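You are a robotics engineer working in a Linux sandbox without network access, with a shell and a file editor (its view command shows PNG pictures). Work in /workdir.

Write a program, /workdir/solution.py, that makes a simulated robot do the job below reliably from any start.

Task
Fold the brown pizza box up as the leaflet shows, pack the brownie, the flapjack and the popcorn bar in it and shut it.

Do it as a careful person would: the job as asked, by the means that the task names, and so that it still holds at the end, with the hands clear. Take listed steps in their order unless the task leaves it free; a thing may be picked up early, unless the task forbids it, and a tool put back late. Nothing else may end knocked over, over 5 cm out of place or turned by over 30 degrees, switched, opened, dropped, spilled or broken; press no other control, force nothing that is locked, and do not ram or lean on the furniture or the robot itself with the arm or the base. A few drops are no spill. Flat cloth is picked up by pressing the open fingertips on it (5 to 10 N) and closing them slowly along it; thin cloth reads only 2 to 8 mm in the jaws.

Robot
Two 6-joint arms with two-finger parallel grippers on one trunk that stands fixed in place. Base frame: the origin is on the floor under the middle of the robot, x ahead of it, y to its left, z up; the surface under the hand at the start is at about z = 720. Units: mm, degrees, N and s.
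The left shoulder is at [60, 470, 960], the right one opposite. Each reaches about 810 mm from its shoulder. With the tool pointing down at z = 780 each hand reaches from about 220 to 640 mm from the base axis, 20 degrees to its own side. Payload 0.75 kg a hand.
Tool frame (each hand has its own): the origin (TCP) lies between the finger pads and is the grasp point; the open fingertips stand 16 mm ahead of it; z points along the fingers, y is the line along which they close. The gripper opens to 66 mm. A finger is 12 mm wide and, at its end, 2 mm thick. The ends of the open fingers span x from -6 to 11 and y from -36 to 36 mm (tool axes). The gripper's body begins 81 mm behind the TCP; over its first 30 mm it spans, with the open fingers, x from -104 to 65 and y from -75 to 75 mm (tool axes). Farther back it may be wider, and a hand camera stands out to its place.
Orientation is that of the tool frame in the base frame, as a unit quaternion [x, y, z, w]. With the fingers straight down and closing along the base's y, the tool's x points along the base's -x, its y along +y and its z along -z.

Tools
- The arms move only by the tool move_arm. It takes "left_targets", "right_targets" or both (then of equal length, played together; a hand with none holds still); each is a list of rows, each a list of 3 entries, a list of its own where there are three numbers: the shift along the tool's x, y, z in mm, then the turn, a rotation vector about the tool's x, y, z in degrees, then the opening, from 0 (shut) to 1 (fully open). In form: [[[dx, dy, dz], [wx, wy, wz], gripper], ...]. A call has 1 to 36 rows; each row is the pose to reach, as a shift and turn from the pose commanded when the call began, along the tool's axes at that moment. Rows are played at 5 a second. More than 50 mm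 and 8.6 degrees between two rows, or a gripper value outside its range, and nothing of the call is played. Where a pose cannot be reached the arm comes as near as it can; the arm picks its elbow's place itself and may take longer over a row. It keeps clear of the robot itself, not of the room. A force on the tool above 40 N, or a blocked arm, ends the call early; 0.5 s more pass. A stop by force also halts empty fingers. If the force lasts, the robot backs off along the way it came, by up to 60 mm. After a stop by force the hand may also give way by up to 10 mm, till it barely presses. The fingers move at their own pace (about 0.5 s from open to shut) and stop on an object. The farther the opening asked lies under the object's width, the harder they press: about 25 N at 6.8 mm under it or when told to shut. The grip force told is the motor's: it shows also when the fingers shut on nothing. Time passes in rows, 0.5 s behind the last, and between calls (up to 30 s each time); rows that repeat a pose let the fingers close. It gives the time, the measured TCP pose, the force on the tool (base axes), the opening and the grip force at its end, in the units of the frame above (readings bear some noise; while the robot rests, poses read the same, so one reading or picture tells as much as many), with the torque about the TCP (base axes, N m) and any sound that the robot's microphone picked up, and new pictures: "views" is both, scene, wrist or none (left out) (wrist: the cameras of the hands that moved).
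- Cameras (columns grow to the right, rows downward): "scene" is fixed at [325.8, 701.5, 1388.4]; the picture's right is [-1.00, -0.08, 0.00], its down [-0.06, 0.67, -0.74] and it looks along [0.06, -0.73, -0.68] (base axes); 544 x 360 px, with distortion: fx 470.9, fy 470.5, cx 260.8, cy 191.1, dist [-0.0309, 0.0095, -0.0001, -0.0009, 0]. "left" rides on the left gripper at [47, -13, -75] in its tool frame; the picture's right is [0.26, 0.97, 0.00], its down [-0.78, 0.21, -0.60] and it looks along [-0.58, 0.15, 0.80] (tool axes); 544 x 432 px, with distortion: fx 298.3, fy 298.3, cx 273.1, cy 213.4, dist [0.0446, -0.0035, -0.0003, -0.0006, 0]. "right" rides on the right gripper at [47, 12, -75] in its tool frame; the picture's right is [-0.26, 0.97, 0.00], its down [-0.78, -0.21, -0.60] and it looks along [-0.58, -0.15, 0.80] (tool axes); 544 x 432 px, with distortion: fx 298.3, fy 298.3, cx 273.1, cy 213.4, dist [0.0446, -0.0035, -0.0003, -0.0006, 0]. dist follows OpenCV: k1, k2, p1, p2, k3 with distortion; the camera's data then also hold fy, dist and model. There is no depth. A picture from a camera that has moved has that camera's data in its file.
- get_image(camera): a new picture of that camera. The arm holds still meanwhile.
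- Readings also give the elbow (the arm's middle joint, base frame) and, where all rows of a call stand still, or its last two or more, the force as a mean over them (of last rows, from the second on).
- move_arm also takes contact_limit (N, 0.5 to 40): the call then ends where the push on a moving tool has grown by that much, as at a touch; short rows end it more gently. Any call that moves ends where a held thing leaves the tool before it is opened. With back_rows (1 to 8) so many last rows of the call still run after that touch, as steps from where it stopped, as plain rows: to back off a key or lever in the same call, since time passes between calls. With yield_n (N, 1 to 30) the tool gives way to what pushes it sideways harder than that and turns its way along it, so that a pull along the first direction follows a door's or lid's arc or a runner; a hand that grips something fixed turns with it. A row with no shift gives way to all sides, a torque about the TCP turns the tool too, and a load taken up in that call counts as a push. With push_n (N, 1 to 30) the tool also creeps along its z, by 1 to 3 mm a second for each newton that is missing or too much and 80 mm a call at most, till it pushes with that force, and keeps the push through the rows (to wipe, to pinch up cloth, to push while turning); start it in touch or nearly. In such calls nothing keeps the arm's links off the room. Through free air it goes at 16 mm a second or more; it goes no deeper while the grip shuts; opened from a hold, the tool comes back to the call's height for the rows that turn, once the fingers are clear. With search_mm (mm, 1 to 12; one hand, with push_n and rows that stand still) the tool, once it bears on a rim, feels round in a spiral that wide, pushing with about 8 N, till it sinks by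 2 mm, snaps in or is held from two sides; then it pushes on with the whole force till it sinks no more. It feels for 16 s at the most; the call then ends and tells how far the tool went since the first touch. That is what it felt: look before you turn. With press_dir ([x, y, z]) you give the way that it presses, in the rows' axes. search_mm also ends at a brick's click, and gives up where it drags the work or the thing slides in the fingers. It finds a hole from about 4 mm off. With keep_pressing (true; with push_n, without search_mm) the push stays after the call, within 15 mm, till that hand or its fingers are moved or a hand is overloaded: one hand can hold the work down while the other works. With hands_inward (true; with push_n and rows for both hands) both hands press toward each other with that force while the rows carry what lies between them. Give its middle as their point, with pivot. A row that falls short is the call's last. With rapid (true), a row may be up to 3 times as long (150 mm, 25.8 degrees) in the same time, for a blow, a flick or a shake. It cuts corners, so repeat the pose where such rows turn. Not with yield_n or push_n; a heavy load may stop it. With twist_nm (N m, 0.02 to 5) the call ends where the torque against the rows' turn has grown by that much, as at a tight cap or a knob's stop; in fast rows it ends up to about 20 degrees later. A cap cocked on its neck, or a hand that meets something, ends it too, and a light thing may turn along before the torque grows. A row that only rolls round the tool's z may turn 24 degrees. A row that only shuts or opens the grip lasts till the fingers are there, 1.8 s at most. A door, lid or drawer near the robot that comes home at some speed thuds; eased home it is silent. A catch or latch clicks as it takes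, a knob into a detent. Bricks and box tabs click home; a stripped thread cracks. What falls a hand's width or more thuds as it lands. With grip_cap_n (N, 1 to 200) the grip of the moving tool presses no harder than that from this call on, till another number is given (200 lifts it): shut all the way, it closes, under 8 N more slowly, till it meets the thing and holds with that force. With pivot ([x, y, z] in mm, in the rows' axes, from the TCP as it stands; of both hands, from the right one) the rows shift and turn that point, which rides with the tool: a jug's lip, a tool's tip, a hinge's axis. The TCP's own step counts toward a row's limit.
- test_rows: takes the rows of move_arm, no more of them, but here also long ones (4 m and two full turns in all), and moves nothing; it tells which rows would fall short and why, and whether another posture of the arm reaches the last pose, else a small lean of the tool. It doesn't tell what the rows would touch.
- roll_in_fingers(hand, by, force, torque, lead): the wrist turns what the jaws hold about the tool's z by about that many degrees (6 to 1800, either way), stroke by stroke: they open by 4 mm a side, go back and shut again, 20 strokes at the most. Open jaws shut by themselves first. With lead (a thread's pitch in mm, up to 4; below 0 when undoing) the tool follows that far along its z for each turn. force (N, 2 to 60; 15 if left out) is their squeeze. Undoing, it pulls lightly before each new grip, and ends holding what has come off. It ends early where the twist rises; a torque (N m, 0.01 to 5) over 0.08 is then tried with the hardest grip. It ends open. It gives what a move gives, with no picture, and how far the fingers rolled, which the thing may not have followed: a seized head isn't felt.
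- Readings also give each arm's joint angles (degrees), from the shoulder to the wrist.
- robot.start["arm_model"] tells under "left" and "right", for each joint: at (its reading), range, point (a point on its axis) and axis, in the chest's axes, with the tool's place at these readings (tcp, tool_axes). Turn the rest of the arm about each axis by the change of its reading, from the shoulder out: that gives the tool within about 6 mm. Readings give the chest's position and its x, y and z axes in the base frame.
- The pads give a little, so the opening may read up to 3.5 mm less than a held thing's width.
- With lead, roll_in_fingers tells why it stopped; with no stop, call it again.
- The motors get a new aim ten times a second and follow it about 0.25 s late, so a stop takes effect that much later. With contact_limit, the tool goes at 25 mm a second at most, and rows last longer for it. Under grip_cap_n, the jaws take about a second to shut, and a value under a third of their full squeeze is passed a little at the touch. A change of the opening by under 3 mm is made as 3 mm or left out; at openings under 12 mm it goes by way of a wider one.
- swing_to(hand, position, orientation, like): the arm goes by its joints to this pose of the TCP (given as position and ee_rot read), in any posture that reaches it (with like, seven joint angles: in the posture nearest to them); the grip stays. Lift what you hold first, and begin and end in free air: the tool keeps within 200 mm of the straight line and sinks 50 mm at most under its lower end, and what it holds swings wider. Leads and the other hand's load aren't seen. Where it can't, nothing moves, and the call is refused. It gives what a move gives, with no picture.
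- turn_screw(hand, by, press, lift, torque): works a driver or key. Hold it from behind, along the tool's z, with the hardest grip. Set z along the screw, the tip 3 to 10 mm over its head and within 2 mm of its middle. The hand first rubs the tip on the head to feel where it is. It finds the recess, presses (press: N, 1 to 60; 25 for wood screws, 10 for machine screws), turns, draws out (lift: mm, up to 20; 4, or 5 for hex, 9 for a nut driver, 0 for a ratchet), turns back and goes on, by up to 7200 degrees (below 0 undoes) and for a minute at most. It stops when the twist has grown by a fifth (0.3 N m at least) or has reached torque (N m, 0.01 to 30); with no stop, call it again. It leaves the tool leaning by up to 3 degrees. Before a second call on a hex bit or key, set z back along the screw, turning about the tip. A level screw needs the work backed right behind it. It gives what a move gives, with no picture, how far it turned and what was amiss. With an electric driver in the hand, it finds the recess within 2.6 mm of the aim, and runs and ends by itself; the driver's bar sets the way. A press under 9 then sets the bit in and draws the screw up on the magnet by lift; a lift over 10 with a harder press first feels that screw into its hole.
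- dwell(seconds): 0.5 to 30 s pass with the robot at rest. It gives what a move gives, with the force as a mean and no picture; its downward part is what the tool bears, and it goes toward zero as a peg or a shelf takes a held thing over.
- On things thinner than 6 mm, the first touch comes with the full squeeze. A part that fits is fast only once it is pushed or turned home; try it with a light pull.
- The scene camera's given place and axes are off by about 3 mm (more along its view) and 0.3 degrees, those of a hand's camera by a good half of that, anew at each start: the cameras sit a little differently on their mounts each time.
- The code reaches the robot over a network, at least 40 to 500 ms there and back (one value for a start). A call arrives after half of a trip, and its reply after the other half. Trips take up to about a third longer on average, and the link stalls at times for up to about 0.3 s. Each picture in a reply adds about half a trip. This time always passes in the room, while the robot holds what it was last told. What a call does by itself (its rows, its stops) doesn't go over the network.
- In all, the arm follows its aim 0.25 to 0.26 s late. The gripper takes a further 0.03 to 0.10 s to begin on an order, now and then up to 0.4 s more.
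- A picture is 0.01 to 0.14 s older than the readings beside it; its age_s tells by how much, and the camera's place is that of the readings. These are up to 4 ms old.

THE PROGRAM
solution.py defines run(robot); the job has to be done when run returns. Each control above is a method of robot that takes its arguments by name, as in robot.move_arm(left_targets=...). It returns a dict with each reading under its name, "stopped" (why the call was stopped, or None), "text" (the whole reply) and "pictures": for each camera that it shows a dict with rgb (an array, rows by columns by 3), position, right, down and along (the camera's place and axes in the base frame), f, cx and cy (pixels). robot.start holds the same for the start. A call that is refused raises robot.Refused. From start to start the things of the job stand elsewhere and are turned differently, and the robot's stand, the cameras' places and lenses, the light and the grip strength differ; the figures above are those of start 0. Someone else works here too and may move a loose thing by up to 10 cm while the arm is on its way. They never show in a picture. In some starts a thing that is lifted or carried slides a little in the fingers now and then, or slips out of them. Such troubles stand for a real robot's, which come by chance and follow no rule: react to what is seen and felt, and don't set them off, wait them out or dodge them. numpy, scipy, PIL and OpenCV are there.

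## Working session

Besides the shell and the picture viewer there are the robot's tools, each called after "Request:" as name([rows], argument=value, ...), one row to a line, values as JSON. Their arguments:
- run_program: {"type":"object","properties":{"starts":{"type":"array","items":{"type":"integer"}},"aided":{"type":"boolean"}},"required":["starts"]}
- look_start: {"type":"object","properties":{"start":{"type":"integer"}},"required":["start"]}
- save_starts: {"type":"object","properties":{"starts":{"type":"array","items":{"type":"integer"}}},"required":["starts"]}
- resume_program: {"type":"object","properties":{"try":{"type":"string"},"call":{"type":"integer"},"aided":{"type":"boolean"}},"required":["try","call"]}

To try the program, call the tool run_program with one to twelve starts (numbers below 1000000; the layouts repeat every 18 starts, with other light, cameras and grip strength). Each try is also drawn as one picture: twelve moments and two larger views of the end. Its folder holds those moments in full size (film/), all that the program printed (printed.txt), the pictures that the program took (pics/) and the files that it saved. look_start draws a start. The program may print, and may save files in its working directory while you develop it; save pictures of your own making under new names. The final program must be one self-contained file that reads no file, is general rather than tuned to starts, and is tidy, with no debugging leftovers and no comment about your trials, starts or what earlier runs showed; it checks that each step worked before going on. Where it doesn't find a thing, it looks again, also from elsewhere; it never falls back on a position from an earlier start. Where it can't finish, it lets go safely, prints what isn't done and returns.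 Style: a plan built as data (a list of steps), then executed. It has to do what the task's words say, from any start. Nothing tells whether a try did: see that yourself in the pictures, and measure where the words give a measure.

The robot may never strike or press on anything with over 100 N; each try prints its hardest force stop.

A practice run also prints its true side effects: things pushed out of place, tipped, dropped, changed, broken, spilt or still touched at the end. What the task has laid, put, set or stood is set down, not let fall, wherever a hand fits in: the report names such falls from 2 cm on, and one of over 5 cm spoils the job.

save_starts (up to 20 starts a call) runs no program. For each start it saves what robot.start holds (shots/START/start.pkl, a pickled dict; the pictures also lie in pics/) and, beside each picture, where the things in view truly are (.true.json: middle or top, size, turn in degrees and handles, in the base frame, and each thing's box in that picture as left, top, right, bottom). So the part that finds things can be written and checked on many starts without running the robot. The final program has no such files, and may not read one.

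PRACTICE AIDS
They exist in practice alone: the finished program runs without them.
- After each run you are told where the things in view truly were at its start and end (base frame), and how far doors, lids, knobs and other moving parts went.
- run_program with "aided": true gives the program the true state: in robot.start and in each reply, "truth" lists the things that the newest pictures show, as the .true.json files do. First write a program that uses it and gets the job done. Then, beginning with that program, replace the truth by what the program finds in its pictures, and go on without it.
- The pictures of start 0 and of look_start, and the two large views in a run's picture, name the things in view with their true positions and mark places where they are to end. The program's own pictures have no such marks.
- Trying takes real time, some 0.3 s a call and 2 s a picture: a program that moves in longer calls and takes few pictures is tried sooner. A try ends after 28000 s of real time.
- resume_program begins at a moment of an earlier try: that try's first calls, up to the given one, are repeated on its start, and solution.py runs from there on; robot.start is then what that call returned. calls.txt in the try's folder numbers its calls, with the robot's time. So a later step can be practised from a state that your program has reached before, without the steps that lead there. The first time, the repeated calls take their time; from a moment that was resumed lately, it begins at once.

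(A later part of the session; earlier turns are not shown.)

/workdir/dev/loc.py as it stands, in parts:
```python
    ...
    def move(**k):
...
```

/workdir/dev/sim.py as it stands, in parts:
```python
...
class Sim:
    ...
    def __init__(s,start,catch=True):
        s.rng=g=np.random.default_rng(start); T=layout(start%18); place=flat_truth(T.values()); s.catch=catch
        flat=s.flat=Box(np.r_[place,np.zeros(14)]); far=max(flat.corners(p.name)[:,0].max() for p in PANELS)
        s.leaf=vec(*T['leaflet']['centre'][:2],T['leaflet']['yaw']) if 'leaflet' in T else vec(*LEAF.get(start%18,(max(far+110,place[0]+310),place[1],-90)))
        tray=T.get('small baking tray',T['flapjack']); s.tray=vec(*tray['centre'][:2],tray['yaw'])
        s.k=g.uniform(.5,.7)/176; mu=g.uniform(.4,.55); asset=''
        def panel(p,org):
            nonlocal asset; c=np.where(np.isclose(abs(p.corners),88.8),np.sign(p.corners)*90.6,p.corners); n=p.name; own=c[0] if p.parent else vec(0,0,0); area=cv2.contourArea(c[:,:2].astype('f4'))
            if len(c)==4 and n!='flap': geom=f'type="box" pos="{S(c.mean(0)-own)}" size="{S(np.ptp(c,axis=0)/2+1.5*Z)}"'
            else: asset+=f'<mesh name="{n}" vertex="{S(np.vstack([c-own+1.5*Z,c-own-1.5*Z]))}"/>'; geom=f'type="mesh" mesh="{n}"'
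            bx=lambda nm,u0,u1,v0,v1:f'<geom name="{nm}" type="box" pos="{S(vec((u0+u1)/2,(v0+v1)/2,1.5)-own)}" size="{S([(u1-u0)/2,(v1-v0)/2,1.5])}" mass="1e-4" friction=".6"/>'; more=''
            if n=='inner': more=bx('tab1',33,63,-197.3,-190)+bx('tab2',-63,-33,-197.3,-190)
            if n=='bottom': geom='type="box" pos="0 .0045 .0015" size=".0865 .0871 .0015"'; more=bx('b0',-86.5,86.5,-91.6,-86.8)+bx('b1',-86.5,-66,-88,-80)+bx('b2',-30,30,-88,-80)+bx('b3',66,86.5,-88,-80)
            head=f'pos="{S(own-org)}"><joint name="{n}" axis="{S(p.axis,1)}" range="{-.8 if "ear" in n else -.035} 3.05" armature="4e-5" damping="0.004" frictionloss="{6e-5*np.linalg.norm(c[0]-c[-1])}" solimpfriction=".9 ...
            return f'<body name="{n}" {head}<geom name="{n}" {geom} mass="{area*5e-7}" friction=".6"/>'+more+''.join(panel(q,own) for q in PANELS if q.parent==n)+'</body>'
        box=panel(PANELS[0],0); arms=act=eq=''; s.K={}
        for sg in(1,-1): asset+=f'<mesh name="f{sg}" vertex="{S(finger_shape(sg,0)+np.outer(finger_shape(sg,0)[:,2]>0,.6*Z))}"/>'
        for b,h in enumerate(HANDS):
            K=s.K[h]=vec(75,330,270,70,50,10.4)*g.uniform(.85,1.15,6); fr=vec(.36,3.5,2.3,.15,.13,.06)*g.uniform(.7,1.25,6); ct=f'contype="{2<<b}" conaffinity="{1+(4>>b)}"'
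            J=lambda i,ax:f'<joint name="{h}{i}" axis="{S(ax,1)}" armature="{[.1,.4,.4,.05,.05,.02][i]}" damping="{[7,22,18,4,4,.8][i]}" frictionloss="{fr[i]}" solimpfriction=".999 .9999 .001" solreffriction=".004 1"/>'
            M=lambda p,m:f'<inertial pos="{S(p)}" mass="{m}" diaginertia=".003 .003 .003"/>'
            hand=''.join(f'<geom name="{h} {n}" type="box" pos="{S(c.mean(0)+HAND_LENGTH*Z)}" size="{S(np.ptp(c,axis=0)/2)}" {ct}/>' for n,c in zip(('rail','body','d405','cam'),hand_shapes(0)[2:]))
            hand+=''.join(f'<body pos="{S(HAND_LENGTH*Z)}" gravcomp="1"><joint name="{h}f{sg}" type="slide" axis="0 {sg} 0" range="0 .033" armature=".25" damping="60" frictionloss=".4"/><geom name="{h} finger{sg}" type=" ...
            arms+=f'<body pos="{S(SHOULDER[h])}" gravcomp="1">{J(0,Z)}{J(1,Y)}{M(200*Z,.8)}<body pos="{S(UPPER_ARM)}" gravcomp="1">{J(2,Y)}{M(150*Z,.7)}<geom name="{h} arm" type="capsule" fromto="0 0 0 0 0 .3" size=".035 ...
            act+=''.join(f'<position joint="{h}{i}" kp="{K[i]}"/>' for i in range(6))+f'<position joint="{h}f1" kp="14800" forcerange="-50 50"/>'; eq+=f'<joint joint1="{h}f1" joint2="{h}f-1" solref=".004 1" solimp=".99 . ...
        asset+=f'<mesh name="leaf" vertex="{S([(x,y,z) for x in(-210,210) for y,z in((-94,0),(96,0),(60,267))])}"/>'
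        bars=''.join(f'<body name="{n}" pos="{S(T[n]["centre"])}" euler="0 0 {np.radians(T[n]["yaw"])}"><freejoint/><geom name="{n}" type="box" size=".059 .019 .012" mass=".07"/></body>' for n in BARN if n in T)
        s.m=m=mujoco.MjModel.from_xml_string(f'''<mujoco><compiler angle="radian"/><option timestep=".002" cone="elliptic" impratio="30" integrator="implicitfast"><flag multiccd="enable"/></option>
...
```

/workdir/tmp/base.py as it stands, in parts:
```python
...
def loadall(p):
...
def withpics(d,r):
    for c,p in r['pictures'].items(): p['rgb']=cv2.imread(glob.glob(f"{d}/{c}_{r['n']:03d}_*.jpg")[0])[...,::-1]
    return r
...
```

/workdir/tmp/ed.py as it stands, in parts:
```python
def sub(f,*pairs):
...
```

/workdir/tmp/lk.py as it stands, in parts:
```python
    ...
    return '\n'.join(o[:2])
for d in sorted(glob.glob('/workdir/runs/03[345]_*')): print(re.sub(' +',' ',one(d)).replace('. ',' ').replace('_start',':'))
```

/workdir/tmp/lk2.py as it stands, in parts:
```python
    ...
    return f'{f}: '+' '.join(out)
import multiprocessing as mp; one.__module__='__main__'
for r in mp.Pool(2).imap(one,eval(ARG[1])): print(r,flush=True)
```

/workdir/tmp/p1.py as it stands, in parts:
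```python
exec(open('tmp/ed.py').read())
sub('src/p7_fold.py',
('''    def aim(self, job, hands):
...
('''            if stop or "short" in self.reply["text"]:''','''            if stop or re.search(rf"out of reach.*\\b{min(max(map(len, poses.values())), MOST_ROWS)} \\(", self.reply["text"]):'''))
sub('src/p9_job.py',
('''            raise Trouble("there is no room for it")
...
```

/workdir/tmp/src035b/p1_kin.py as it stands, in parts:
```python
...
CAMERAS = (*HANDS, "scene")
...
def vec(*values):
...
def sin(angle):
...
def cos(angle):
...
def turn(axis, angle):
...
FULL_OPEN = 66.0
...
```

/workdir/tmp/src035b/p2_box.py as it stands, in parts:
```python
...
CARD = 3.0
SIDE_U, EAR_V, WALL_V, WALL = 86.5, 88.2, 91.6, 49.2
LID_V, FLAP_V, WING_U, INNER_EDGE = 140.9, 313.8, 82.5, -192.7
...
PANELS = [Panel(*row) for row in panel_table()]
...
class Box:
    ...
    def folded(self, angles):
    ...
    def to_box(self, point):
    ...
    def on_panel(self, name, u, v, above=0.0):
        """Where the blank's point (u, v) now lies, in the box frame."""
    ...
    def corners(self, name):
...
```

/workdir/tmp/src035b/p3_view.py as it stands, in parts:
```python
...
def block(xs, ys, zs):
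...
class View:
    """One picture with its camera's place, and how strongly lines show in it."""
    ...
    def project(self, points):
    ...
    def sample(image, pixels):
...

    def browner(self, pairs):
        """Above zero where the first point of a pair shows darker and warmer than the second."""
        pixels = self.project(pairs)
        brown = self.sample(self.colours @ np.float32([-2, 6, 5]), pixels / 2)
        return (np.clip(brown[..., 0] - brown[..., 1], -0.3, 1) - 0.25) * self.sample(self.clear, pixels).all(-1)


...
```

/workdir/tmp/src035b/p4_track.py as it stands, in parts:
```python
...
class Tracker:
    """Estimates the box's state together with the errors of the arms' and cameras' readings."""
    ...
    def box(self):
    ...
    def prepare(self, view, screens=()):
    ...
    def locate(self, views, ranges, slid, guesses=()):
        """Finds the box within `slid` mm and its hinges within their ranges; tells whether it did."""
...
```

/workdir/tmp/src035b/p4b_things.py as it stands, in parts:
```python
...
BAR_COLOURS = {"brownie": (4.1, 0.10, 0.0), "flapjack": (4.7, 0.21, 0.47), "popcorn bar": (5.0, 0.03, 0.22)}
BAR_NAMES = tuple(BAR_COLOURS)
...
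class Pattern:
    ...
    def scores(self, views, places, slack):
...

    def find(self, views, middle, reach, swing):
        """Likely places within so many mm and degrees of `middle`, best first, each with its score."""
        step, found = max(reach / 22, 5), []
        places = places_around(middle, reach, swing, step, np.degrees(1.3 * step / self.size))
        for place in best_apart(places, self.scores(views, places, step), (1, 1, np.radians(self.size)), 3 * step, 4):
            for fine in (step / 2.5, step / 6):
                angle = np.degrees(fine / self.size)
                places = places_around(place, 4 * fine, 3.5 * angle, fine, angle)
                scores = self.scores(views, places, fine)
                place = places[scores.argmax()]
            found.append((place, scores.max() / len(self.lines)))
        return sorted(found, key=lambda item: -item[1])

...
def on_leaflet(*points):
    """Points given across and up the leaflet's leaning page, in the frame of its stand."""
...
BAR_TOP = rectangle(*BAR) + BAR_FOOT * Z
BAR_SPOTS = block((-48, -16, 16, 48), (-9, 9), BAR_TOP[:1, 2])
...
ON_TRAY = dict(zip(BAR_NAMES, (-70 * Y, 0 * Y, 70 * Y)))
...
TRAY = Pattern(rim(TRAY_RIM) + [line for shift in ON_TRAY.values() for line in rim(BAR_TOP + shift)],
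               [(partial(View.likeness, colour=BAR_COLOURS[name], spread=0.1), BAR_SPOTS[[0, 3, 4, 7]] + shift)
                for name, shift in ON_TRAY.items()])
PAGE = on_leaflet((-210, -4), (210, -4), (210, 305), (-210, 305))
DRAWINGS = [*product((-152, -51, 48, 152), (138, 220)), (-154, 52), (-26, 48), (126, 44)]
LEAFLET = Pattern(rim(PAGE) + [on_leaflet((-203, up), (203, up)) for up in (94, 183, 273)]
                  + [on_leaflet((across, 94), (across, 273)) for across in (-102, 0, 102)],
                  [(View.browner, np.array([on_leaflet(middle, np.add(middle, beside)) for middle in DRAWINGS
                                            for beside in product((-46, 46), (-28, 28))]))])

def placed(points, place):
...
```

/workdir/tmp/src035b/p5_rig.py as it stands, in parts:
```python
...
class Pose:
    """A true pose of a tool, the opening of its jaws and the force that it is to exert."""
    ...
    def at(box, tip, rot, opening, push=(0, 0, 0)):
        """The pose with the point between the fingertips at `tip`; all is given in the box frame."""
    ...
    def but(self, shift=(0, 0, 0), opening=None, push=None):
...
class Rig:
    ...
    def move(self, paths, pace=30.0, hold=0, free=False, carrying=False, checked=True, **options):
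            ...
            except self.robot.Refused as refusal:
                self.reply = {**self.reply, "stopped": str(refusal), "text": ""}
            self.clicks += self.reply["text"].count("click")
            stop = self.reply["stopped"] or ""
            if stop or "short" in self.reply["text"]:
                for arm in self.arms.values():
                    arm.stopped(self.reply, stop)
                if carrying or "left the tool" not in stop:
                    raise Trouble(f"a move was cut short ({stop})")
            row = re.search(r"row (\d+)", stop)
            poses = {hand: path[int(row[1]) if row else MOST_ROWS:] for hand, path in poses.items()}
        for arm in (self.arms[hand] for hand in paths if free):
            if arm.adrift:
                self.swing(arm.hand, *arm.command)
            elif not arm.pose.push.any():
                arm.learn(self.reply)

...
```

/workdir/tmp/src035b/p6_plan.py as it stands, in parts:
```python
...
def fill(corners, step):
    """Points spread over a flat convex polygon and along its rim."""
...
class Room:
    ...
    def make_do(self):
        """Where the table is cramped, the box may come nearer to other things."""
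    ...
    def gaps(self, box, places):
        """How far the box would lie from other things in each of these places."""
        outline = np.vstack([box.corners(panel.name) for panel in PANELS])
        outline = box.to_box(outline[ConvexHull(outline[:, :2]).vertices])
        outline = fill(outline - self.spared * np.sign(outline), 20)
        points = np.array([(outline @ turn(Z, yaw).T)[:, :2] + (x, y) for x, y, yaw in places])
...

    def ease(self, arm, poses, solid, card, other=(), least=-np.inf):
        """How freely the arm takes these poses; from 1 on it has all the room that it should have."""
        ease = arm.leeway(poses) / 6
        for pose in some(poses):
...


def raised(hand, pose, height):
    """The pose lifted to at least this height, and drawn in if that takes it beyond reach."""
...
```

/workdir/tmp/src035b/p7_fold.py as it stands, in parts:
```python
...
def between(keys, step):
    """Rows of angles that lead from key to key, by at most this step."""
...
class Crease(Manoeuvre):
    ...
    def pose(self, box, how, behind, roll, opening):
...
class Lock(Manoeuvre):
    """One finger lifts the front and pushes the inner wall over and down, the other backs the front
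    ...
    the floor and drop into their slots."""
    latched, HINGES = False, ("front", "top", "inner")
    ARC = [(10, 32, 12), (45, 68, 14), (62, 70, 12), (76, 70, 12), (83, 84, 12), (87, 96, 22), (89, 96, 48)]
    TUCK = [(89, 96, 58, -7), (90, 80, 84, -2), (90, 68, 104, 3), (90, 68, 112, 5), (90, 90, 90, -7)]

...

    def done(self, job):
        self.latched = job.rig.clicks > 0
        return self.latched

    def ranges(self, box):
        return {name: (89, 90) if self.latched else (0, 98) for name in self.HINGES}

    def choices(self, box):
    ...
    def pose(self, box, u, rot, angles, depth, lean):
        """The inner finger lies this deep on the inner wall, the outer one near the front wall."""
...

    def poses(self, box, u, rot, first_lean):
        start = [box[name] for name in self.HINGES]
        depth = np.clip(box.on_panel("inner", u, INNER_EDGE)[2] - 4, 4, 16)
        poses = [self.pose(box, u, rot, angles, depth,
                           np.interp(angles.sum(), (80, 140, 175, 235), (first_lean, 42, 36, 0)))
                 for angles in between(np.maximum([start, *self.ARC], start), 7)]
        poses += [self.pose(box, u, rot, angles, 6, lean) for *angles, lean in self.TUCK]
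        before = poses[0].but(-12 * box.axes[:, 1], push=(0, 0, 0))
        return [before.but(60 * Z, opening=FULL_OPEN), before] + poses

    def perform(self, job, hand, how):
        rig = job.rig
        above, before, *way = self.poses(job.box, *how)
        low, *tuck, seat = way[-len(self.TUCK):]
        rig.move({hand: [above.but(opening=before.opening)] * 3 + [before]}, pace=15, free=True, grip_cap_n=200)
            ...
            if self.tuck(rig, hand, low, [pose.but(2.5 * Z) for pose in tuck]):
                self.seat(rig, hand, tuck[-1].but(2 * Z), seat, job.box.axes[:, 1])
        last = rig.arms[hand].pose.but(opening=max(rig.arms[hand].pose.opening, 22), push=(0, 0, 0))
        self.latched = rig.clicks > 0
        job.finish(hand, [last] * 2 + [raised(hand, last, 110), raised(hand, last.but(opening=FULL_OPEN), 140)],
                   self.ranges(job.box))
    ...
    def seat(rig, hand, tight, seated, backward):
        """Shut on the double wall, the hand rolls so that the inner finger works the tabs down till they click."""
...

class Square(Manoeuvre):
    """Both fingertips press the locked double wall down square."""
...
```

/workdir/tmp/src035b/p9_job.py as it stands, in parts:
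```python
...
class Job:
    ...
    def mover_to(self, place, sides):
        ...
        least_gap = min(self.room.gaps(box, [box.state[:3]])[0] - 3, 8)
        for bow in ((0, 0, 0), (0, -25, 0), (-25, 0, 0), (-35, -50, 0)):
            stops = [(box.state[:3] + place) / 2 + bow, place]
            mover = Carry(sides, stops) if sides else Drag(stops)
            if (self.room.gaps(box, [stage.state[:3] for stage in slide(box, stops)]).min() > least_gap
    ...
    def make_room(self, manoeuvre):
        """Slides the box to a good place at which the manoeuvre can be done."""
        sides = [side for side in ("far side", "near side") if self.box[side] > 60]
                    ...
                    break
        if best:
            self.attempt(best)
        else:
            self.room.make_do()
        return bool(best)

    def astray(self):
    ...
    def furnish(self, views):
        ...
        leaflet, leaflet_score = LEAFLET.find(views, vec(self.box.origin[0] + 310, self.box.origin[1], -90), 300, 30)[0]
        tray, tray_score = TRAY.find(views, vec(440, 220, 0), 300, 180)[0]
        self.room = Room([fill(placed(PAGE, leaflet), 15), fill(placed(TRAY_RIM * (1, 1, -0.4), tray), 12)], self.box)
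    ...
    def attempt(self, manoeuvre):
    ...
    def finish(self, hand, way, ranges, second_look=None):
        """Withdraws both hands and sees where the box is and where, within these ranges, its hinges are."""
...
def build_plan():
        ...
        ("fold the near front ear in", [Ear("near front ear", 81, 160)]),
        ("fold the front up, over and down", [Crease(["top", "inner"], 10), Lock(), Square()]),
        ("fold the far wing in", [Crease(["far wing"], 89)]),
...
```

```bash
cd /workdir && export OMP_NUM_THREADS=1; t(){ echo "$1"; X="exec(open('tmp/x6.py').read()); DP=((0,1),(4,4)); $1" python3 tmp/lk2.py 10 '(1.2,1.5,2,2.8)' 1 | cut -c1-100 | sed 's/a move was cut short//; s/\. */ /g' | tr '\n' ';'; echo; }
t "pass"
t "DP=((20,55,110,150),(4,20,12,4))"
t "DP=((20,55,110,150),(4,20,16,4)); Lock.ARC=[(10,32,12),(35,42,14),(58,48,14),(70,58,12),(76,70,12)]+Lock.ARC[4:]"
t "DP=((20,70,110,150),(4,28,20,4)); Lock.ARC=[(10,45,12),(35,42,14),(58,48,14),(70,58,12),(76,70,12)]+Lock.ARC[4:]"
t "Lock.ARC=[(10,32,12),(35,50,14),(58,56,14),(70,62,12),(76,70,12)]+Lock.ARC[4:]"
```

```text
pass
1 2: |Lock [54 44 72 ] peak[ 91 83 121 ] click0 [('left finger-1', 'inner'), ('left finger1', ';1 5: |Lock [11 85 16 ] peak[ 33 141 32 ] click0 [];2: |Lock [ 1 29 2 ] peak[15 64 17 ] click0 [];2 8: |Lock [ 1 28 2 ] peak[11 62 17 ] click0 [];
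DP=((20,55,110,150),(4,20,12,4))
1 2: |Lock [54 43 73 ] peak[ 91 82 122 ] click0 [('left finger-1', 'inner'), ('left finger1', ';1 5: |Lock [ 5 83 17 ] peak[ 23 139 35 ] click0 [];2: |Lock [ 1 82 15 ] peak[ 13 138 35 ] click0 [];2 8: |Lock [ 1 82 15 ] peak[ 10 138 35 ] click0 [];
DP=((20,55,110,150),(4,20,16,4)); Lock.ARC=[(10,32,12),(35,42,14),(58,48,14),(70,58,12),(76,70,12)]+Lock.ARC[4:]
1 2: |Lock [43 34 7 ] peak[86 65 19 ] click0 [];1 5: |Lock [ 6 81 16 ] peak[ 24 138 35 ] click0 [];2: |Lock [ 0 34 4 ] peak[14 72 19 ] click0 [];2 8: |Lock [ 0 34 4 ] peak[10 71 19 ] click0 [];
DP=((20,70,110,150),(4,28,20,4)); Lock.ARC=[(10,45,12),(35,42,14),(58,48,14),(70,58,12),(76,70,12)]+Lock.ARC[4:]
1 2: |Lock [90 90 90 ] peak[ 91 92 110 ] click1 [];1 5: |Lock [ 8 81 19 ] peak[ 28 136 39 ] click0 [];2: |Lock [ 1 78 18 ] peak[ 13 134 40 ] click0 [];2 8: |Lock [ 1 78 18 ] peak[ 10 134 40 ] click0 [];
Lock.ARC=[(10,32,12),(35,50,14),(58,56,14),(70,62,12),(76,70,12)]+Lock.ARC[4:]
1 2: |Lock [54 45 72 ] peak[ 91 83 121 ] click0 [('left finger1', 'front')];1 5: ! (force) |Lock [15 64 6 ] peak[ 40 115 17 ] click0 [];2: |Lock [ 1 29 2 ] peak[16 63 17 ] click0 [];2 8: |Lock [ 1 27 2 ] peak[11 60 16 ] click0 [];
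```

```bash
cd /workdir && sed -n 165,256p src/p4_track.py; cat > tmp/q10.py <<'E'
exec(open('/workdir/tmp/base.py').read()); np.set_printoptions(precision=0)
for d in ('035_start89','035_start77'):
    d='/workdir/runs/'+d; R=loadall(d+'/log.pkl')
    for l in loadall(d+'/looks.pkl'):
        if 'front' in l['ranges']:
          o=''
          for rg in ({'front':(0,98),'top':(0,98),'inner':(0,25)},{'front':(0,60),'top':(20,110),'inner':(5,6)}):
            tr=Tracker(l['mounts']); tr.state,tr.spread=[x.copy() for x in l['prior']]
            vs=[tr.prepare(View(c,{**R[b],**withpics(d,R[n])})) for c,n,b in l['views']]
            o+=f"{tr.locate(vs,rg,36)} {tr.box.state[3:6]} "
          print(d[-2:],o,[l['ang'][k] for k in Lock.HINGES])
E
python3 tmp/q10.py
```

```text
        self.state, self.spread = state[:known], spread[:known, :known]
        for view, play in zip(views, state[known:].reshape(-1, 6)):
            self.aim(view, self.state, play)

    def support(self, views, panels=None):
        """For each panel: how many of its strokes lie on lines in the hands' views, and how many should show."""
        box, sums = self.box, np.zeros((2, len(PANELS)))
        for view in views:
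            chosen, _, pixels, dark = self.strokes_in(view, box, panels)
            if len(chosen) and view.name in HANDS:
                np.add.at(sums.T, STROKES.panel[chosen], np.c_[view.peaks(pixels, dark), np.ones(len(chosen))])
        return sums

    def likely_places(self, views, panels, slid):
        """The places within `slid` mm at which these panels' strokes meet the most lines."""
        box, step = self.box, 1.8 + slid / 35
        places, scores = places_around(box.state[:3], slid, 0.3 * slid, step, step / 2.2), 0
        for view in views:
            rims = STROKES.place(box, STROKES.seen_from(box, view.eye)[0], panels[STROKES.panel])[:, 0, ::8]
            rims = rims[~box.hides(view.eye, rims.mean(1))][::1 if view.name in HANDS else 2]
            scores += place_scores(partial(view.evidence, slack=step), box.to_box(rims), places)
        return [Box(np.r_[place, box.state[3:]]) for place in best_apart(places, scores, (1, 1, 2), 2.2 * step, 3)]

    def scan(self, views, ranges):
        """Sets the first of these hinges, and the others together, to where their panels meet the most lines."""
        box, moved = self.box, CARRIES[[INDEX[name] for name in ranges]].any(0)
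        low, high = np.array(list(ranges.values()), float).T
        lever = 190 if moved[INDEX["lid"]] else 80 if moved[INDEX["front"]] else 50
        slack = 1.5 if len(ranges) == 1 else 2.5 + lever / 40
        shares = [np.linspace(0, 1, int(np.radians(span.sum()) * lever / slack) + 1) for span in np.split(high - low, [1])]
        boxes = [box.folded(dict(zip(ranges, low + (high - low) * np.r_[first, [others] * (len(ranges) - 1)])))
                 for first, others in product(*shares)]
        ends = np.array([STROKES.place(box, STROKES.points[:, None, ::8], moved[STROKES.panel])[:, 0] for box in boxes])
        scores = -0.004 * np.array([abs(other.state - box.state).sum() for other in boxes])
        for view in views:
            hidden = box.hides(view.eye, ends.mean(2).reshape(-1, 3), ~moved).reshape(len(boxes), -1)
            pivot, end = view.project(box.corners(next(iter(ranges)))[[0, -1]])
            hidden |= abs((view.project(ends.mean(2)) - pivot) @ (unit(end - pivot)[::-1] * (1, -1))) < 5
            scores += (view.evidence(ends, slack + 0.5) * ~hidden).sum(1) * (1 if view.name in HANDS else 0.5)
        self.state[self.BOX] = boxes[scores.argmax()].state

    def fit(self, views, box, ranges, slid):
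        """Draws the box onto the views from this state; gives the support of each panel."""
        loose = np.array([panel.name in ranges for panel in PANELS])
        wobble = (abs(box.state[3:]) > 2) * self.WOBBLE * (1 if slid > 5 else 0.2)
        self.expect(box, np.r_[min(slid, 2.5) * vec(1, 1, 0.4), wobble])
        if ranges:
            errors, known = self.state[Box.SIZE:].copy(), self.spread
            self.refine(views, 3, ~CARRIES[loose].any(0), slid > 5)
            for names in [ranges] * (len(ranges) > 1) + [[name] for name in ranges]:
                self.scan(views, {name: ranges[name] for name in names})
            self.state[Box.SIZE:], self.spread = errors, known
            self.expect(self.box, np.r_[0, 0, 3 * loose])
        self.refine(views, 9 if slid < 1 else 6, unknown_place=slid > 5)
        return self.support(views)

    def mend(self, views, found, shown):
        """Looks for the standing panels that have been pushed out of their places."""
        for i in np.flatnonzero((found < 0.45 * shown) & (shown > 4) & (self.box.rots[:, 2, 2] < 0.9)):
            name, state, spread = PANELS[i].name, self.state.copy(), self.spread.copy()
            if self.WOBBLE[i - 1] > 1:
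                self.scan(views, {name: (self.box[name] - 45, self.box[name] + 25)})
                self.expect(self.box, 3 * (np.arange(Box.SIZE) == 2 + i))
                self.refine(views, 3, CARRIES[i])
                now, count = self.support(views, CARRIES[i]).sum(1)
                if now < 0.6 * count or now < found[CARRIES[i]].sum() + 2.5:
                    self.state, self.spread = state, spread

    def locate(self, views, ranges, slid, guesses=()):
        """Finds the box within `slid` mm and its hinges within their ranges; tells whether it did."""
        fixed = ~CARRIES[[INDEX[name] for name in ranges]].any(0)
        before = best = self.state, self.spread, np.zeros((2, 1))
        for box in guesses or (self.likely_places(views, fixed, slid) if slid > 5 else [self.box]):
            self.state, self.spread = before[0].copy(), before[1].copy()
            support = self.fit(views, box, ranges, slid)
            if (support - best[2]).sum(1) @ (1, -self.FAIR) > 0 and support[0].sum() > 6:
                best = self.state, self.spread, support
                if support.sum(1) @ (1, -self.GOOD) > 2:
                    break
        self.state, self.spread, support = best
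        if best is not before and slid > 5:
            self.mend(views, *support)
        return best is not before


def places_around(middle, reach, swing, step, turn_step):
    """A grid of places (x, y, yaw)."""
    shifts, turns = (np.arange(-(most // by), most // by + 1) * by for most, by in ((reach, step), (swing, turn_step)))
    places = block(shifts, shifts, turns)
    return middle + places[np.hypot(places[:, 0], places[:, 1]) <= reach]


89 True [12. 53. 22.] True [14. 61.  4.]  [12.1, 66.7, 1.4]
89 True [19. 46. 14.] True [17. 55.  6.]  [12.2, 66.7, 1.5]
89 True [19. 44. 14.] True [17. 55.  6.]  [11.6, 66.7, 1.4]
89 True [17. 49. 12.] True [15. 58.  5.]  [11.6, 66.7, 1.4]
89 True [13. 54. 13.] True [13. 59.  7.]  [10.5, 70.0, 0.2]
77 True [-0. 91. 22.] True [ -1. 105.   5.]  [-0.0, 96.1, 13.0]
77 True [ 1. 90. 21.] True [  1. 104.   5.]  [-0.0, 96.0, 13.0]
77 True [-0. 90. 22.] True [  1. 103.   5.]  [-0.0, 97.1, 12.0]
```

```bash
cd /workdir && cat > tmp/e3.py <<'E'
exec(open('tmp/ed.py').read())
sub('src/p7_fold.py',
('''    latched, HINGES = False, ("front", "top", "inner")
''','''    tries, latched, tucked, HINGES = 18, False, False, ("front", "top", "inner")
'''),
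('''        self.latched = job.rig.clicks > 0
        return self.latched

    def ranges(self, box):
        return {name: (89, 90) if self.latched else (0, 98) for name in self.HINGES}
''','''        return job.rig.clicks > 0

    def ranges(self, box):
        if self.latched or self.tucked:
            return {name: (89, 90) if self.latched else (25, 98) for name in self.HINGES}
        return dict(zip(self.HINGES, ((0, 70), (10, 110), (4, 20))))

    def recover(self, job):
        self.latched = self.done(job)
        super().recover(job)
'''),
('''                self.seat(rig, hand,''','''                self.tucked = True
                self.seat(rig, hand,'''),
('''        self.latched = rig.clicks > 0
''','''        self.latched = self.done(job)
'''),
('''class Square(Manoeuvre):''','''class Hoist(Lock):
    """Where only the inner wall has come up, the jaws take it by its rim and pull the front wall up by it."""

    def done(self, job):
        return job.box["front"] > 28 or sum(job.box[name] for name in self.HINGES) < 58 or self.tries < 6

    def poses(self, box, u, rot, _):
        def grip(front, slope, lean):
            stage = box.folded({"front": front, "top": slope - front, "inner": 0})
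            return Pose.at(box, stage.on_panel("inner", u, INNER_EDGE + 20), turn(X, lean) @ rot, 0)

        start = grip(box["front"], sum(box[name] for name in self.HINGES), 8)
        way = [grip(front, 82 + front / 8, 8 - front / 8) for front in np.linspace(box["front"], 86, 12)]
        return [start.but(70 * Z, FULL_OPEN), start.but(opening=54), start.but(opening=12), way[0].but(opening=12)] + way

    def perform(self, job, hand, how):
        _, around, *way = self.poses(job.box, *how)
        job.rig.move({hand: [around]}, pace=12, free=True, grip_cap_n=200)
        job.rig.move({hand: way}, pace=6, hold=25)
        loose = way[-5].but(opening=50)
        job.finish(hand, way[:-6:-1] + [loose] * 2 + [raised(hand, loose, 140).but(opening=FULL_OPEN)], self.ranges(job.box))


class Square(Manoeuvre):'''))
sub('src/p9_job.py',
('''10), Lock(), Square()''','''10), Hoist(), Lock(), Square()'''),
('''        """Slides the box to a good place at which the manoeuvre can be done."""''','''        """Slides the box to a good place at which the manoeuvre can be done; tells whether it did."""'''),
('''        if best:
            self.attempt(best)
        else:
            self.room.make_do()
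        return bool(best)
''','''        if not best:
            self.room.make_do()
        elif np.linalg.norm((best.stops[-1] - self.box.state[:3]) * (1, 1, 3)) > 9:
            self.attempt(best)
            return True
        return False
'''),
('''        for bow in ((0, 0, 0), (0, -25, 0), (-25, 0, 0), (-35, -50, 0)):
            stops = [(box.state[:3] + place) / 2 + bow, place]
''','''        for share, *bow in ((0.5, 0, 0), (0.5, 0, -25), (0.5, -25, 0), (0.5, -35, -50), (0.25, -10, -40), (0.75, -15, -60)):
            stops = [box.state[:3] + share * (place - box.state[:3]) + (*bow, 0), place]
'''))
sub('src/p6_plan.py',
(('''        """How far the box would lie from other things in each of these places."""''','''    def ease('''),
'''        """How far the box would lie from other things in each of these places; below zero it overlaps them."""
        outline = np.vstack([box.corners(panel.name) for panel in PANELS])
        outline = box.to_box(outline[ConvexHull(outline[:, :2]).vertices])
        outline -= self.spared * np.sign(outline)
        faces, area, gaps = ConvexHull(outline[:, :2]).equations, fill(outline, 20)[:, :2], []
        for x, y, yaw in places:
            axes = turn(Z, yaw)[:2, :2]
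            outside = ((self.taken.data - (x, y)) @ (axes @ faces[:, :2].T) + faces[:, 2]).max(1).min()
            gaps.append(self.taken.query(area @ axes.T + (x, y))[0].min() if 3 < outside < 30 else outside)
        return np.array(gaps)

'''))
E
cat tmp/ed.py; python3 tmp/e3.py; sed -n '/def gaps/,/def ease/p' src/p6_plan.py; export OMP_NUM_THREADS=1; time python3 tmp/lk2.py 10 '(1.5,2,2.8,1.7)' 5 | sed 's/a move was cut short//; s/\. */ /g'
```

```text
def sub(f,*pairs):
    s=open(f).read()
    for a,b in pairs:
        if isinstance(a,tuple):
            assert s.count(a[0])==1,(f,a[0],s.count(a[0]))
            i=s.index(a[0]); j=s.index(a[1],i) if a[1] else len(s); s=s[:i]+b+s[j:]
        else:
            assert s.count(a)==1,(f,a,s.count(a)); s=s.replace(a,b)
    open(f,'w').write(s)
    def gaps(self, box, places):
        """How far the box would lie from other things in each of these places; below zero it overlaps them."""
        outline = np.vstack([box.corners(panel.name) for panel in PANELS])
        outline = box.to_box(outline[ConvexHull(outline[:, :2]).vertices])
        outline -= self.spared * np.sign(outline)
        faces, area, gaps = ConvexHull(outline[:, :2]).equations, fill(outline, 20)[:, :2], []
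        for x, y, yaw in places:
            axes = turn(Z, yaw)[:2, :2]
            outside = ((self.taken.data - (x, y)) @ (axes @ faces[:, :2].T) + faces[:, 2]).max(1).min()
            gaps.append(self.taken.query(area @ axes.T + (x, y))[0].min() if 3 < outside < 30 else outside)
        return np.array(gaps)

    def ease(self, arm, poses, solid, card, other=(), least=-np.inf):
1 5: |Lock [11 85 16 ] peak[ 33 141 32 ] click0 [] |Hoist [34 70 15 ] peak[64 85 16 ] click0 [] ! (force) |Lock [37 77 17 ] peak[71 90 33 ] click0 [('left finger-1', 'inner')] !a move was cut short (force) |Lock [39 77 18 ] peak[70 89 34 ] click0 [('left finger-1', 'inner')] !a move was cut short (force) |Lock [40 76 18 ] peak[72 88 32 ] click0 [('left finger-1', 'inner'), ('left finger1', 'front')]
2: |Lock [ 1 29 2 ] peak[15 64 17 ] click0 [] |Lock [ 3 81 15 ] peak[ 17 138 34 ] click0 [] |Hoist [30 74 15 ] peak[57 81 16 ] click0 [] ! (force) |Lock [30 81 16 ] peak[43 91 19 ] click0 [] !a move was cut short (force) |Lock [33 81 20 ] peak[64 94 44 ] click0 [('left finger-1', 'inner')]
2 8: |Lock [ 1 28 2 ] peak[11 62 17 ] click0 [] |Lock [ 2 81 15 ] peak[ 13 139 34 ] click0 [] |Hoist [20 75 17 ] peak[45 81 17 ] click0 [('left finger-1', 'inner')] |Hoist [27 74 15 ] peak[53 75 17 ] click0 [('left finger-1', 'inner')] |Hoist [30 74 15 ] peak[53 75 16 ] click0 []
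1 7: |Lock [ 5 30 3 ] peak[22 65 17 ] click0 [] |Lock [ 8 82 16 ] peak[ 26 140 34 ] click0 [] |Hoist [32 73 15 ] peak[62 82 16 ] click0 [] ! (force) |Lock [35 80 18 ] peak[67 91 38 ] click0 [('left finger-1', 'inner')] !a move was cut short (force) |Lock [37 80 18 ] peak[70 91 41 ] click0 [('left finger-1', 'inner'), ('left finger1', 'front')]
real	0m47.294s
user	1m26.885s
sys	0m0.068s
```

```bash
cd /workdir && cat > tmp/e3.py <<'E'
exec(open('tmp/ed.py').read())
sub('src/p7_fold.py',
(('''    def poses(self, box, u, rot, first_lean):''','''        poses += [self.pose(box, u, rot, angles, 6, lean) for'''),
'''    def poses(self, box, u, rot, first_lean):
        """Where the inner wall is far ahead of the front wall, the outer finger first raises that."""
        start, poses = [box[name] for name in self.HINGES], []
        depth = np.clip(box.on_panel("inner", u, INNER_EDGE)[2] - 4, 4, 16)
        if sum(start[1:]) > 62:
            for front in np.linspace(start[0], 88, 8):
                tip = box.folded({"front": front}).on_panel("front", u, -WALL_V - 42, -CARD / 2)
                poses.append(Pose.at(box, tip + FULL_OPEN / 2 * vec(0, cos(40), sin(40)), turn(X, 40) @ rot, FULL_OPEN,
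                                     4 * vec(0, sin(front), cos(front))))
            start, depth = np.maximum(start, (86, 90, 18)), 8
        poses += [self.pose(box, u, rot, angles, depth,
                            np.interp(angles.sum(), (80, 140, 175, 235), (first_lean, 42, 36, 0)))
                  for angles in between(np.maximum([start, *self.ARC], start), 7)]
'''),
('''        return job.box["front"] > 28 or''','''        return job.box["front"] > 24 or'''),
('''grip(front, 82 + front / 8, 8 - front / 8)''','''grip(front, 82 + front / 2.5, 8 - front / 5)'''))
E
python3 tmp/e3.py;  export OMP_NUM_THREADS=1; (python3 tmp/lk2.py 10 '(1.2,1.5,2,2.8)' 5;python3 tmp/lk2.py 8 '(1.5,2)' 5) | sed 's/a move was cut short//; s/\. */ /g'
```

```text
1 2: |Lock [54 44 72 ] peak[ 91 83 121 ] click0 [('left finger-1', 'inner'), ('left finger1', 'front')] |Lock [54 44 74 ] peak[ 91 74 121 ] click0 [('left finger1', 'front')] |Lock [54 44 72 ] peak[ 91 73 121 ] click0 [('left finger1', 'front'), ('left finger-1', 'inner')] |Lock [54 44 73 ] peak[ 91 76 121 ] click0 [('left finger-1', 'inner')] |Lock [54 43 73 ] peak[ 91 72 121 ] click0 [('left finger1', 'front')]
1 5: |Lock [11 85 16 ] peak[ 33 141 32 ] click0 [] |Hoist [42 61 15 ] peak[77 85 16 ] click0 [] |Lock [90 90 90 ] peak[ 91 92 110 ] click1 []
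2: |Lock [ 1 29 2 ] peak[15 64 17 ] click0 [] |Lock [ 3 81 15 ] peak[ 17 138 34 ] click0 [] |Hoist [39 74 15 ] peak[66 81 16 ] click0 [] |Lock [50 22 33 ] peak[91 88 63 ] click0 [] |Lock [53 45 73 ] peak[ 91 75 119 ] click0 [('left finger1', 'front')]
2 8: |Lock [ 1 28 2 ] peak[11 62 17 ] click0 [] |Lock [ 2 81 15 ] peak[ 13 139 34 ] click0 [] |Hoist [31 74 15 ] peak[53 81 15 ] click0 [('left finger-1', 'inner')] ! (force) |Lock [36 75 24 ] peak[71 88 46 ] click0 [('left finger1', 'front'), ('left finger1', 'top')] |Lock [52 28 34 ] peak[88 79 63 ] click0 []
1 5: ! (force) |Lock [14 85 12 ] peak[ 37 141 25 ] click0 [] |Hoist [47 53 11 ] peak[84 85 12 ] click0 [] |Lock [90 90 90 ] peak[ 91 91 107 ] click1 []
2: |Lock [ 2 27 3 ] peak[16 61 18 ] click0 [] ! (force) |Lock [ 3 80 12 ] peak[ 18 134 27 ] click0 [] |Hoist [41 62 12 ] peak[77 80 13 ] click0 [('left finger-1', 'inner')] |Lock [90 90 90 ] peak[ 91 91 112 ] click1 [('left finger1', 'front'), ('left finger-1', 'inner')]
```

```bash
cd /workdir && cat > tmp/ty.py <<'E'
exec(open('/workdir/tmp/base.py').read()); np.set_printoptions(precision=2); cv2.setNumThreads(1); import os
def load(d):
    R=[]; f=open(d+'/log.pkl','rb')
    for i in range(7): R.append(pickle.load(f))
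    L=pickle.load(open(d+'/looks.pkl','rb')); tr=Tracker(L['mounts']); tr.state,tr.spread=L['post']
    T={t['name']:t for r in R for t in r.get('truth',[]) if r.get('pictures')}
    withpics(d,R[0])
    vs=[tr.prepare(View([*R[n]['pictures']][0],{**R[2],**withpics(d,R[n])})) for n in (3,4,5)]+[tr.prepare(View(c,R[0])) for c in CAMERAS]
    return tr,vs,T
def one(d):
    try: tr,vs,T=load(d)
    except Exception as e: return None
    t=T['small baking tray']; true=vec(*t['centre'][:2],t['yaw']); t0=time.process_time()
    F=eval(os.environ.get('F','TRAY.find(vs,vec(440,220,0),300,180)')); p,s=F[0]; ok=np.hypot(*(p-true)[:2])<30
    best=[x for q,x in F if np.hypot(*(q-true)[:2])<30]; bad=[x for q,x in F if np.hypot(*(q-true)[:2])>100]
    return f"{d[-11:].replace('_start',':')} {'' if ok else 'BAD'}{max(best+[0]):.2f}/{max(bad+[0]):.2f}",time.process_time()-t0
if __name__=='__main__':
    import multiprocessing as mp
    r=[x for x in mp.Pool(2).map(one,sorted(glob.glob('/workdir/runs/02[678]_*')+glob.glob('/workdir/runs/03[345]_*'))) if x]; print(' | '.join(x[0] for x in r),np.mean([x[1] for x in r]))
E
export OMP_NUM_THREADS=1; time python3 tmp/ty.py; python3 - <<'E'
__name__='x'
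exec(open('/workdir/tmp/ty.py').read())
tr,vs,T=load('/workdir/runs/035_start84'); t=T['small baking tray']; true=vec(*t['centre'][:2],t['yaw'])
F=TRAY.find(vs,true,60,20); print(F[0]); p=F[0][0]
for q in (p,vec(232,70,-86)): print([TRAY.scores([v],q[None],13)[0].round(1) for v in vs])
v=vs[1]
for n,s in ON_TRAY.items(): print(n,np.median(v.sample(v.colours,v.project(placed(BAR_SPOTS+s,p))/2),0),BAR_COLOURS[n])
E
```

```text
/027:0 0.75/0.00 | /027:1 1.47/0.00 | 027:13 1.06/0.00 | 027:14 1.28/0.00 | 027:15 1.15/0.00 | 027:16 0.78/0.00 | 027:17 0.71/0.00 | /027:2 0.91/0.00 | /027:5 1.61/0.00 | /027:6 0.68/0.00 | /027:7 1.01/0.00 | /027:9 1.35/0.00 | 028:18 1.45/0.00 | 028:21 0.88/0.00 | 028:22 1.40/0.00 | 028:23 1.42/0.00 | 028:25 0.46/0.00 | 028:26 0.95/0.00 | 028:28 0.88/0.15 | 028:29 0.67/0.00 | 028:30 0.66/0.11 | 028:33 1.41/0.04 | 028:34 1.32/0.00 | 028:35 1.27/0.00 | 033:36 0.61/0.07 | 033:37 1.81/0.00 | 033:38 1.39/0.00 | 033:40 1.15/0.04 | 033:41 1.84/0.00 | 033:42 0.70/0.12 | 033:44 1.25/0.00 | 033:45 1.72/0.00 | 033:48 1.03/0.00 | 033:49 0.78/0.00 | 033:50 0.99/0.08 | 033:52 0.60/0.00 | 034:55 1.08/0.00 | 034:56 1.17/0.00 | 034:57 2.06/0.00 | 034:58 1.46/0.00 | 034:59 1.12/0.00 | 034:60 0.52/0.07 | 034:61 0.29/0.00 | 034:64 1.07/0.27 | 034:65 0.72/0.00 | 034:69 0.80/0.10 | 034:70 BAD0.00/0.01 | 034:71 1.32/0.00 | 035:72 1.16/0.00 | 035:73 0.91/0.00 | 035:77 1.77/0.00 | 035:78 0.91/0.00 | 035:79 0.81/0.00 | 035:80 1.45/0.00 | 035:81 1.33/0.00 | 035:84 BAD0.00/0.17 | 035:85 1.03/0.07 | 035:86 1.42/0.00 | 035:88 1.09/0.00 | 035:89 BAD0.00/0.10 1.5602366562833334
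(array([379.  , 317.  ,  41.19]), np.float64(0.6139359493498449))
[np.float64(0.0), np.float64(1.9), np.float64(0.0), np.float64(0.4), np.float64(0.0), np.float64(0.3)]
[np.float64(0.5), np.float64(1.3), np.float64(2.6), np.float64(0.0), np.float64(2.1), np.float64(2.6)]
brownie [ 4.14 -0.02 -0.1 ] (4.1, 0.1, 0.0)
flapjack [4.78 0.11 0.4 ] (4.7, 0.21, 0.47)
popcorn bar [ 5.08 -0.07  0.18] (5.0, 0.03, 0.22)
real	1m0.145s
user	1m47.268s
sys	0m3.013s
```

```bash
cd /workdir && cat > tmp/e3.py <<'E'
exec(open('tmp/ed.py').read())
sub('src/p3_view.py',
('''    def browner(self, pairs):
        """Above zero where the first point of a pair shows darker and warmer than the second."""
        pixels = self.project(pairs)
        brown = self.sample(self.colours @ np.float32([-2, 6, 5]), pixels / 2)
        return (np.clip(brown[..., 0] - brown[..., 1], -0.3, 1) - 0.25) * self.sample(self.clear, pixels).all(-1)
''','''    def contrast(self, pairs, mix):
        """Above zero where the first point of a pair shows more of this mix of light, redness and yellowness."""
        pixels = self.project(pairs)
        level = self.sample(self.colours @ np.float32(mix), pixels / 2)
        return (np.clip(level[..., 0] - level[..., 1], -0.3, 1) - 0.25) * self.sample(self.clear, pixels).all(-1)
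'''))
sub('src/p4b_things.py',
('''                  [(View.browner, np.array([on_leaflet(middle, np.add(middle, beside)) for middle in DRAWINGS
                                            for beside in product((-46, 46), (-28, 28))]))])''',
'''                  [(partial(View.contrast, mix=(-2, 6, 5)),
                    np.array([on_leaflet(middle, np.add(middle, beside)) for middle in DRAWINGS
                              for beside in product((-46, 46), (-28, 28))]))])'''),
('''                for name, shift in ON_TRAY.items()])''','''                for name, shift in ON_TRAY.items()]
               + [(partial(View.contrast, mix=(0.2, 0, 2)),
                   np.array([(spot + ON_TRAY[name], (spot + ON_TRAY[name] + beside) * (1, 1, 0.7)) for name in BAR_NAMES[1:]
                             for spot in block((-42, 42), [0], BAR_TOP[:1, 2])
                             for beside in (35 * Y, -35 * Y, 0.7 * spot * X)]))])'''),
('''3 * step, 4):''','''3 * step, count):'''),
('''reach, swing):
        """Likely''','''reach, swing, count=4):
        """Likely'''))
sub('src/p9_job.py',('''300, 180)[0]''','''300, 180, 10)[0]'''))
E
python3 tmp/e3.py;  export OMP_NUM_THREADS=1; time F='TRAY.find(vs,vec(440,220,0),300,180,10)' python3 tmp/ty.py
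```

```text
/027:0 1.01/0.00 | /027:1 1.77/0.00 | 027:13 1.36/0.00 | 027:14 1.58/0.00 | 027:15 1.44/0.00 | 027:16 0.87/0.00 | 027:17 0.86/0.00 | /027:2 1.11/0.00 | /027:5 2.09/0.57 | /027:6 0.89/0.00 | /027:7 1.24/0.00 | /027:9 1.64/0.00 | 028:18 1.75/0.00 | 028:21 1.27/0.00 | 028:22 1.75/0.00 | 028:23 1.74/0.00 | 028:25 0.51/0.00 | 028:26 1.27/0.19 | 028:28 1.06/0.00 | 028:29 0.86/0.00 | 028:30 0.80/0.00 | 028:33 1.88/0.42 | 028:34 1.54/0.00 | 028:35 1.46/0.00 | 033:36 0.80/0.03 | 033:37 2.20/0.59 | 033:38 1.67/0.43 | 033:40 1.46/0.00 | 033:41 2.27/0.45 | 033:42 0.93/0.41 | 033:44 1.57/0.00 | 033:45 2.17/0.00 | 033:48 1.35/0.00 | 033:49 0.99/0.00 | 033:50 1.24/0.00 | 033:52 0.74/0.00 | 034:55 1.40/0.00 | 034:56 1.34/0.37 | 034:57 2.53/0.00 | 034:58 1.84/0.00 | 034:59 1.35/0.40 | 034:60 0.66/0.31 | 034:61 0.32/0.00 | 034:64 1.25/0.19 | 034:65 1.01/0.00 | 034:69 1.00/0.00 | 034:70 0.96/0.08 | 034:71 1.52/0.00 | 035:72 1.44/0.00 | 035:73 1.17/0.31 | 035:77 2.17/0.00 | 035:78 1.37/0.49 | 035:79 0.96/0.26 | 035:80 1.85/0.00 | 035:81 1.62/0.00 | 035:84 0.63/0.13 | 035:85 1.31/0.23 | 035:86 1.67/0.00 | 035:88 1.19/0.02 | 035:89 BAD0.24/0.07 3.0406842847666655
real	1m43.559s
user	3m14.253s
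sys	0m2.816s
```

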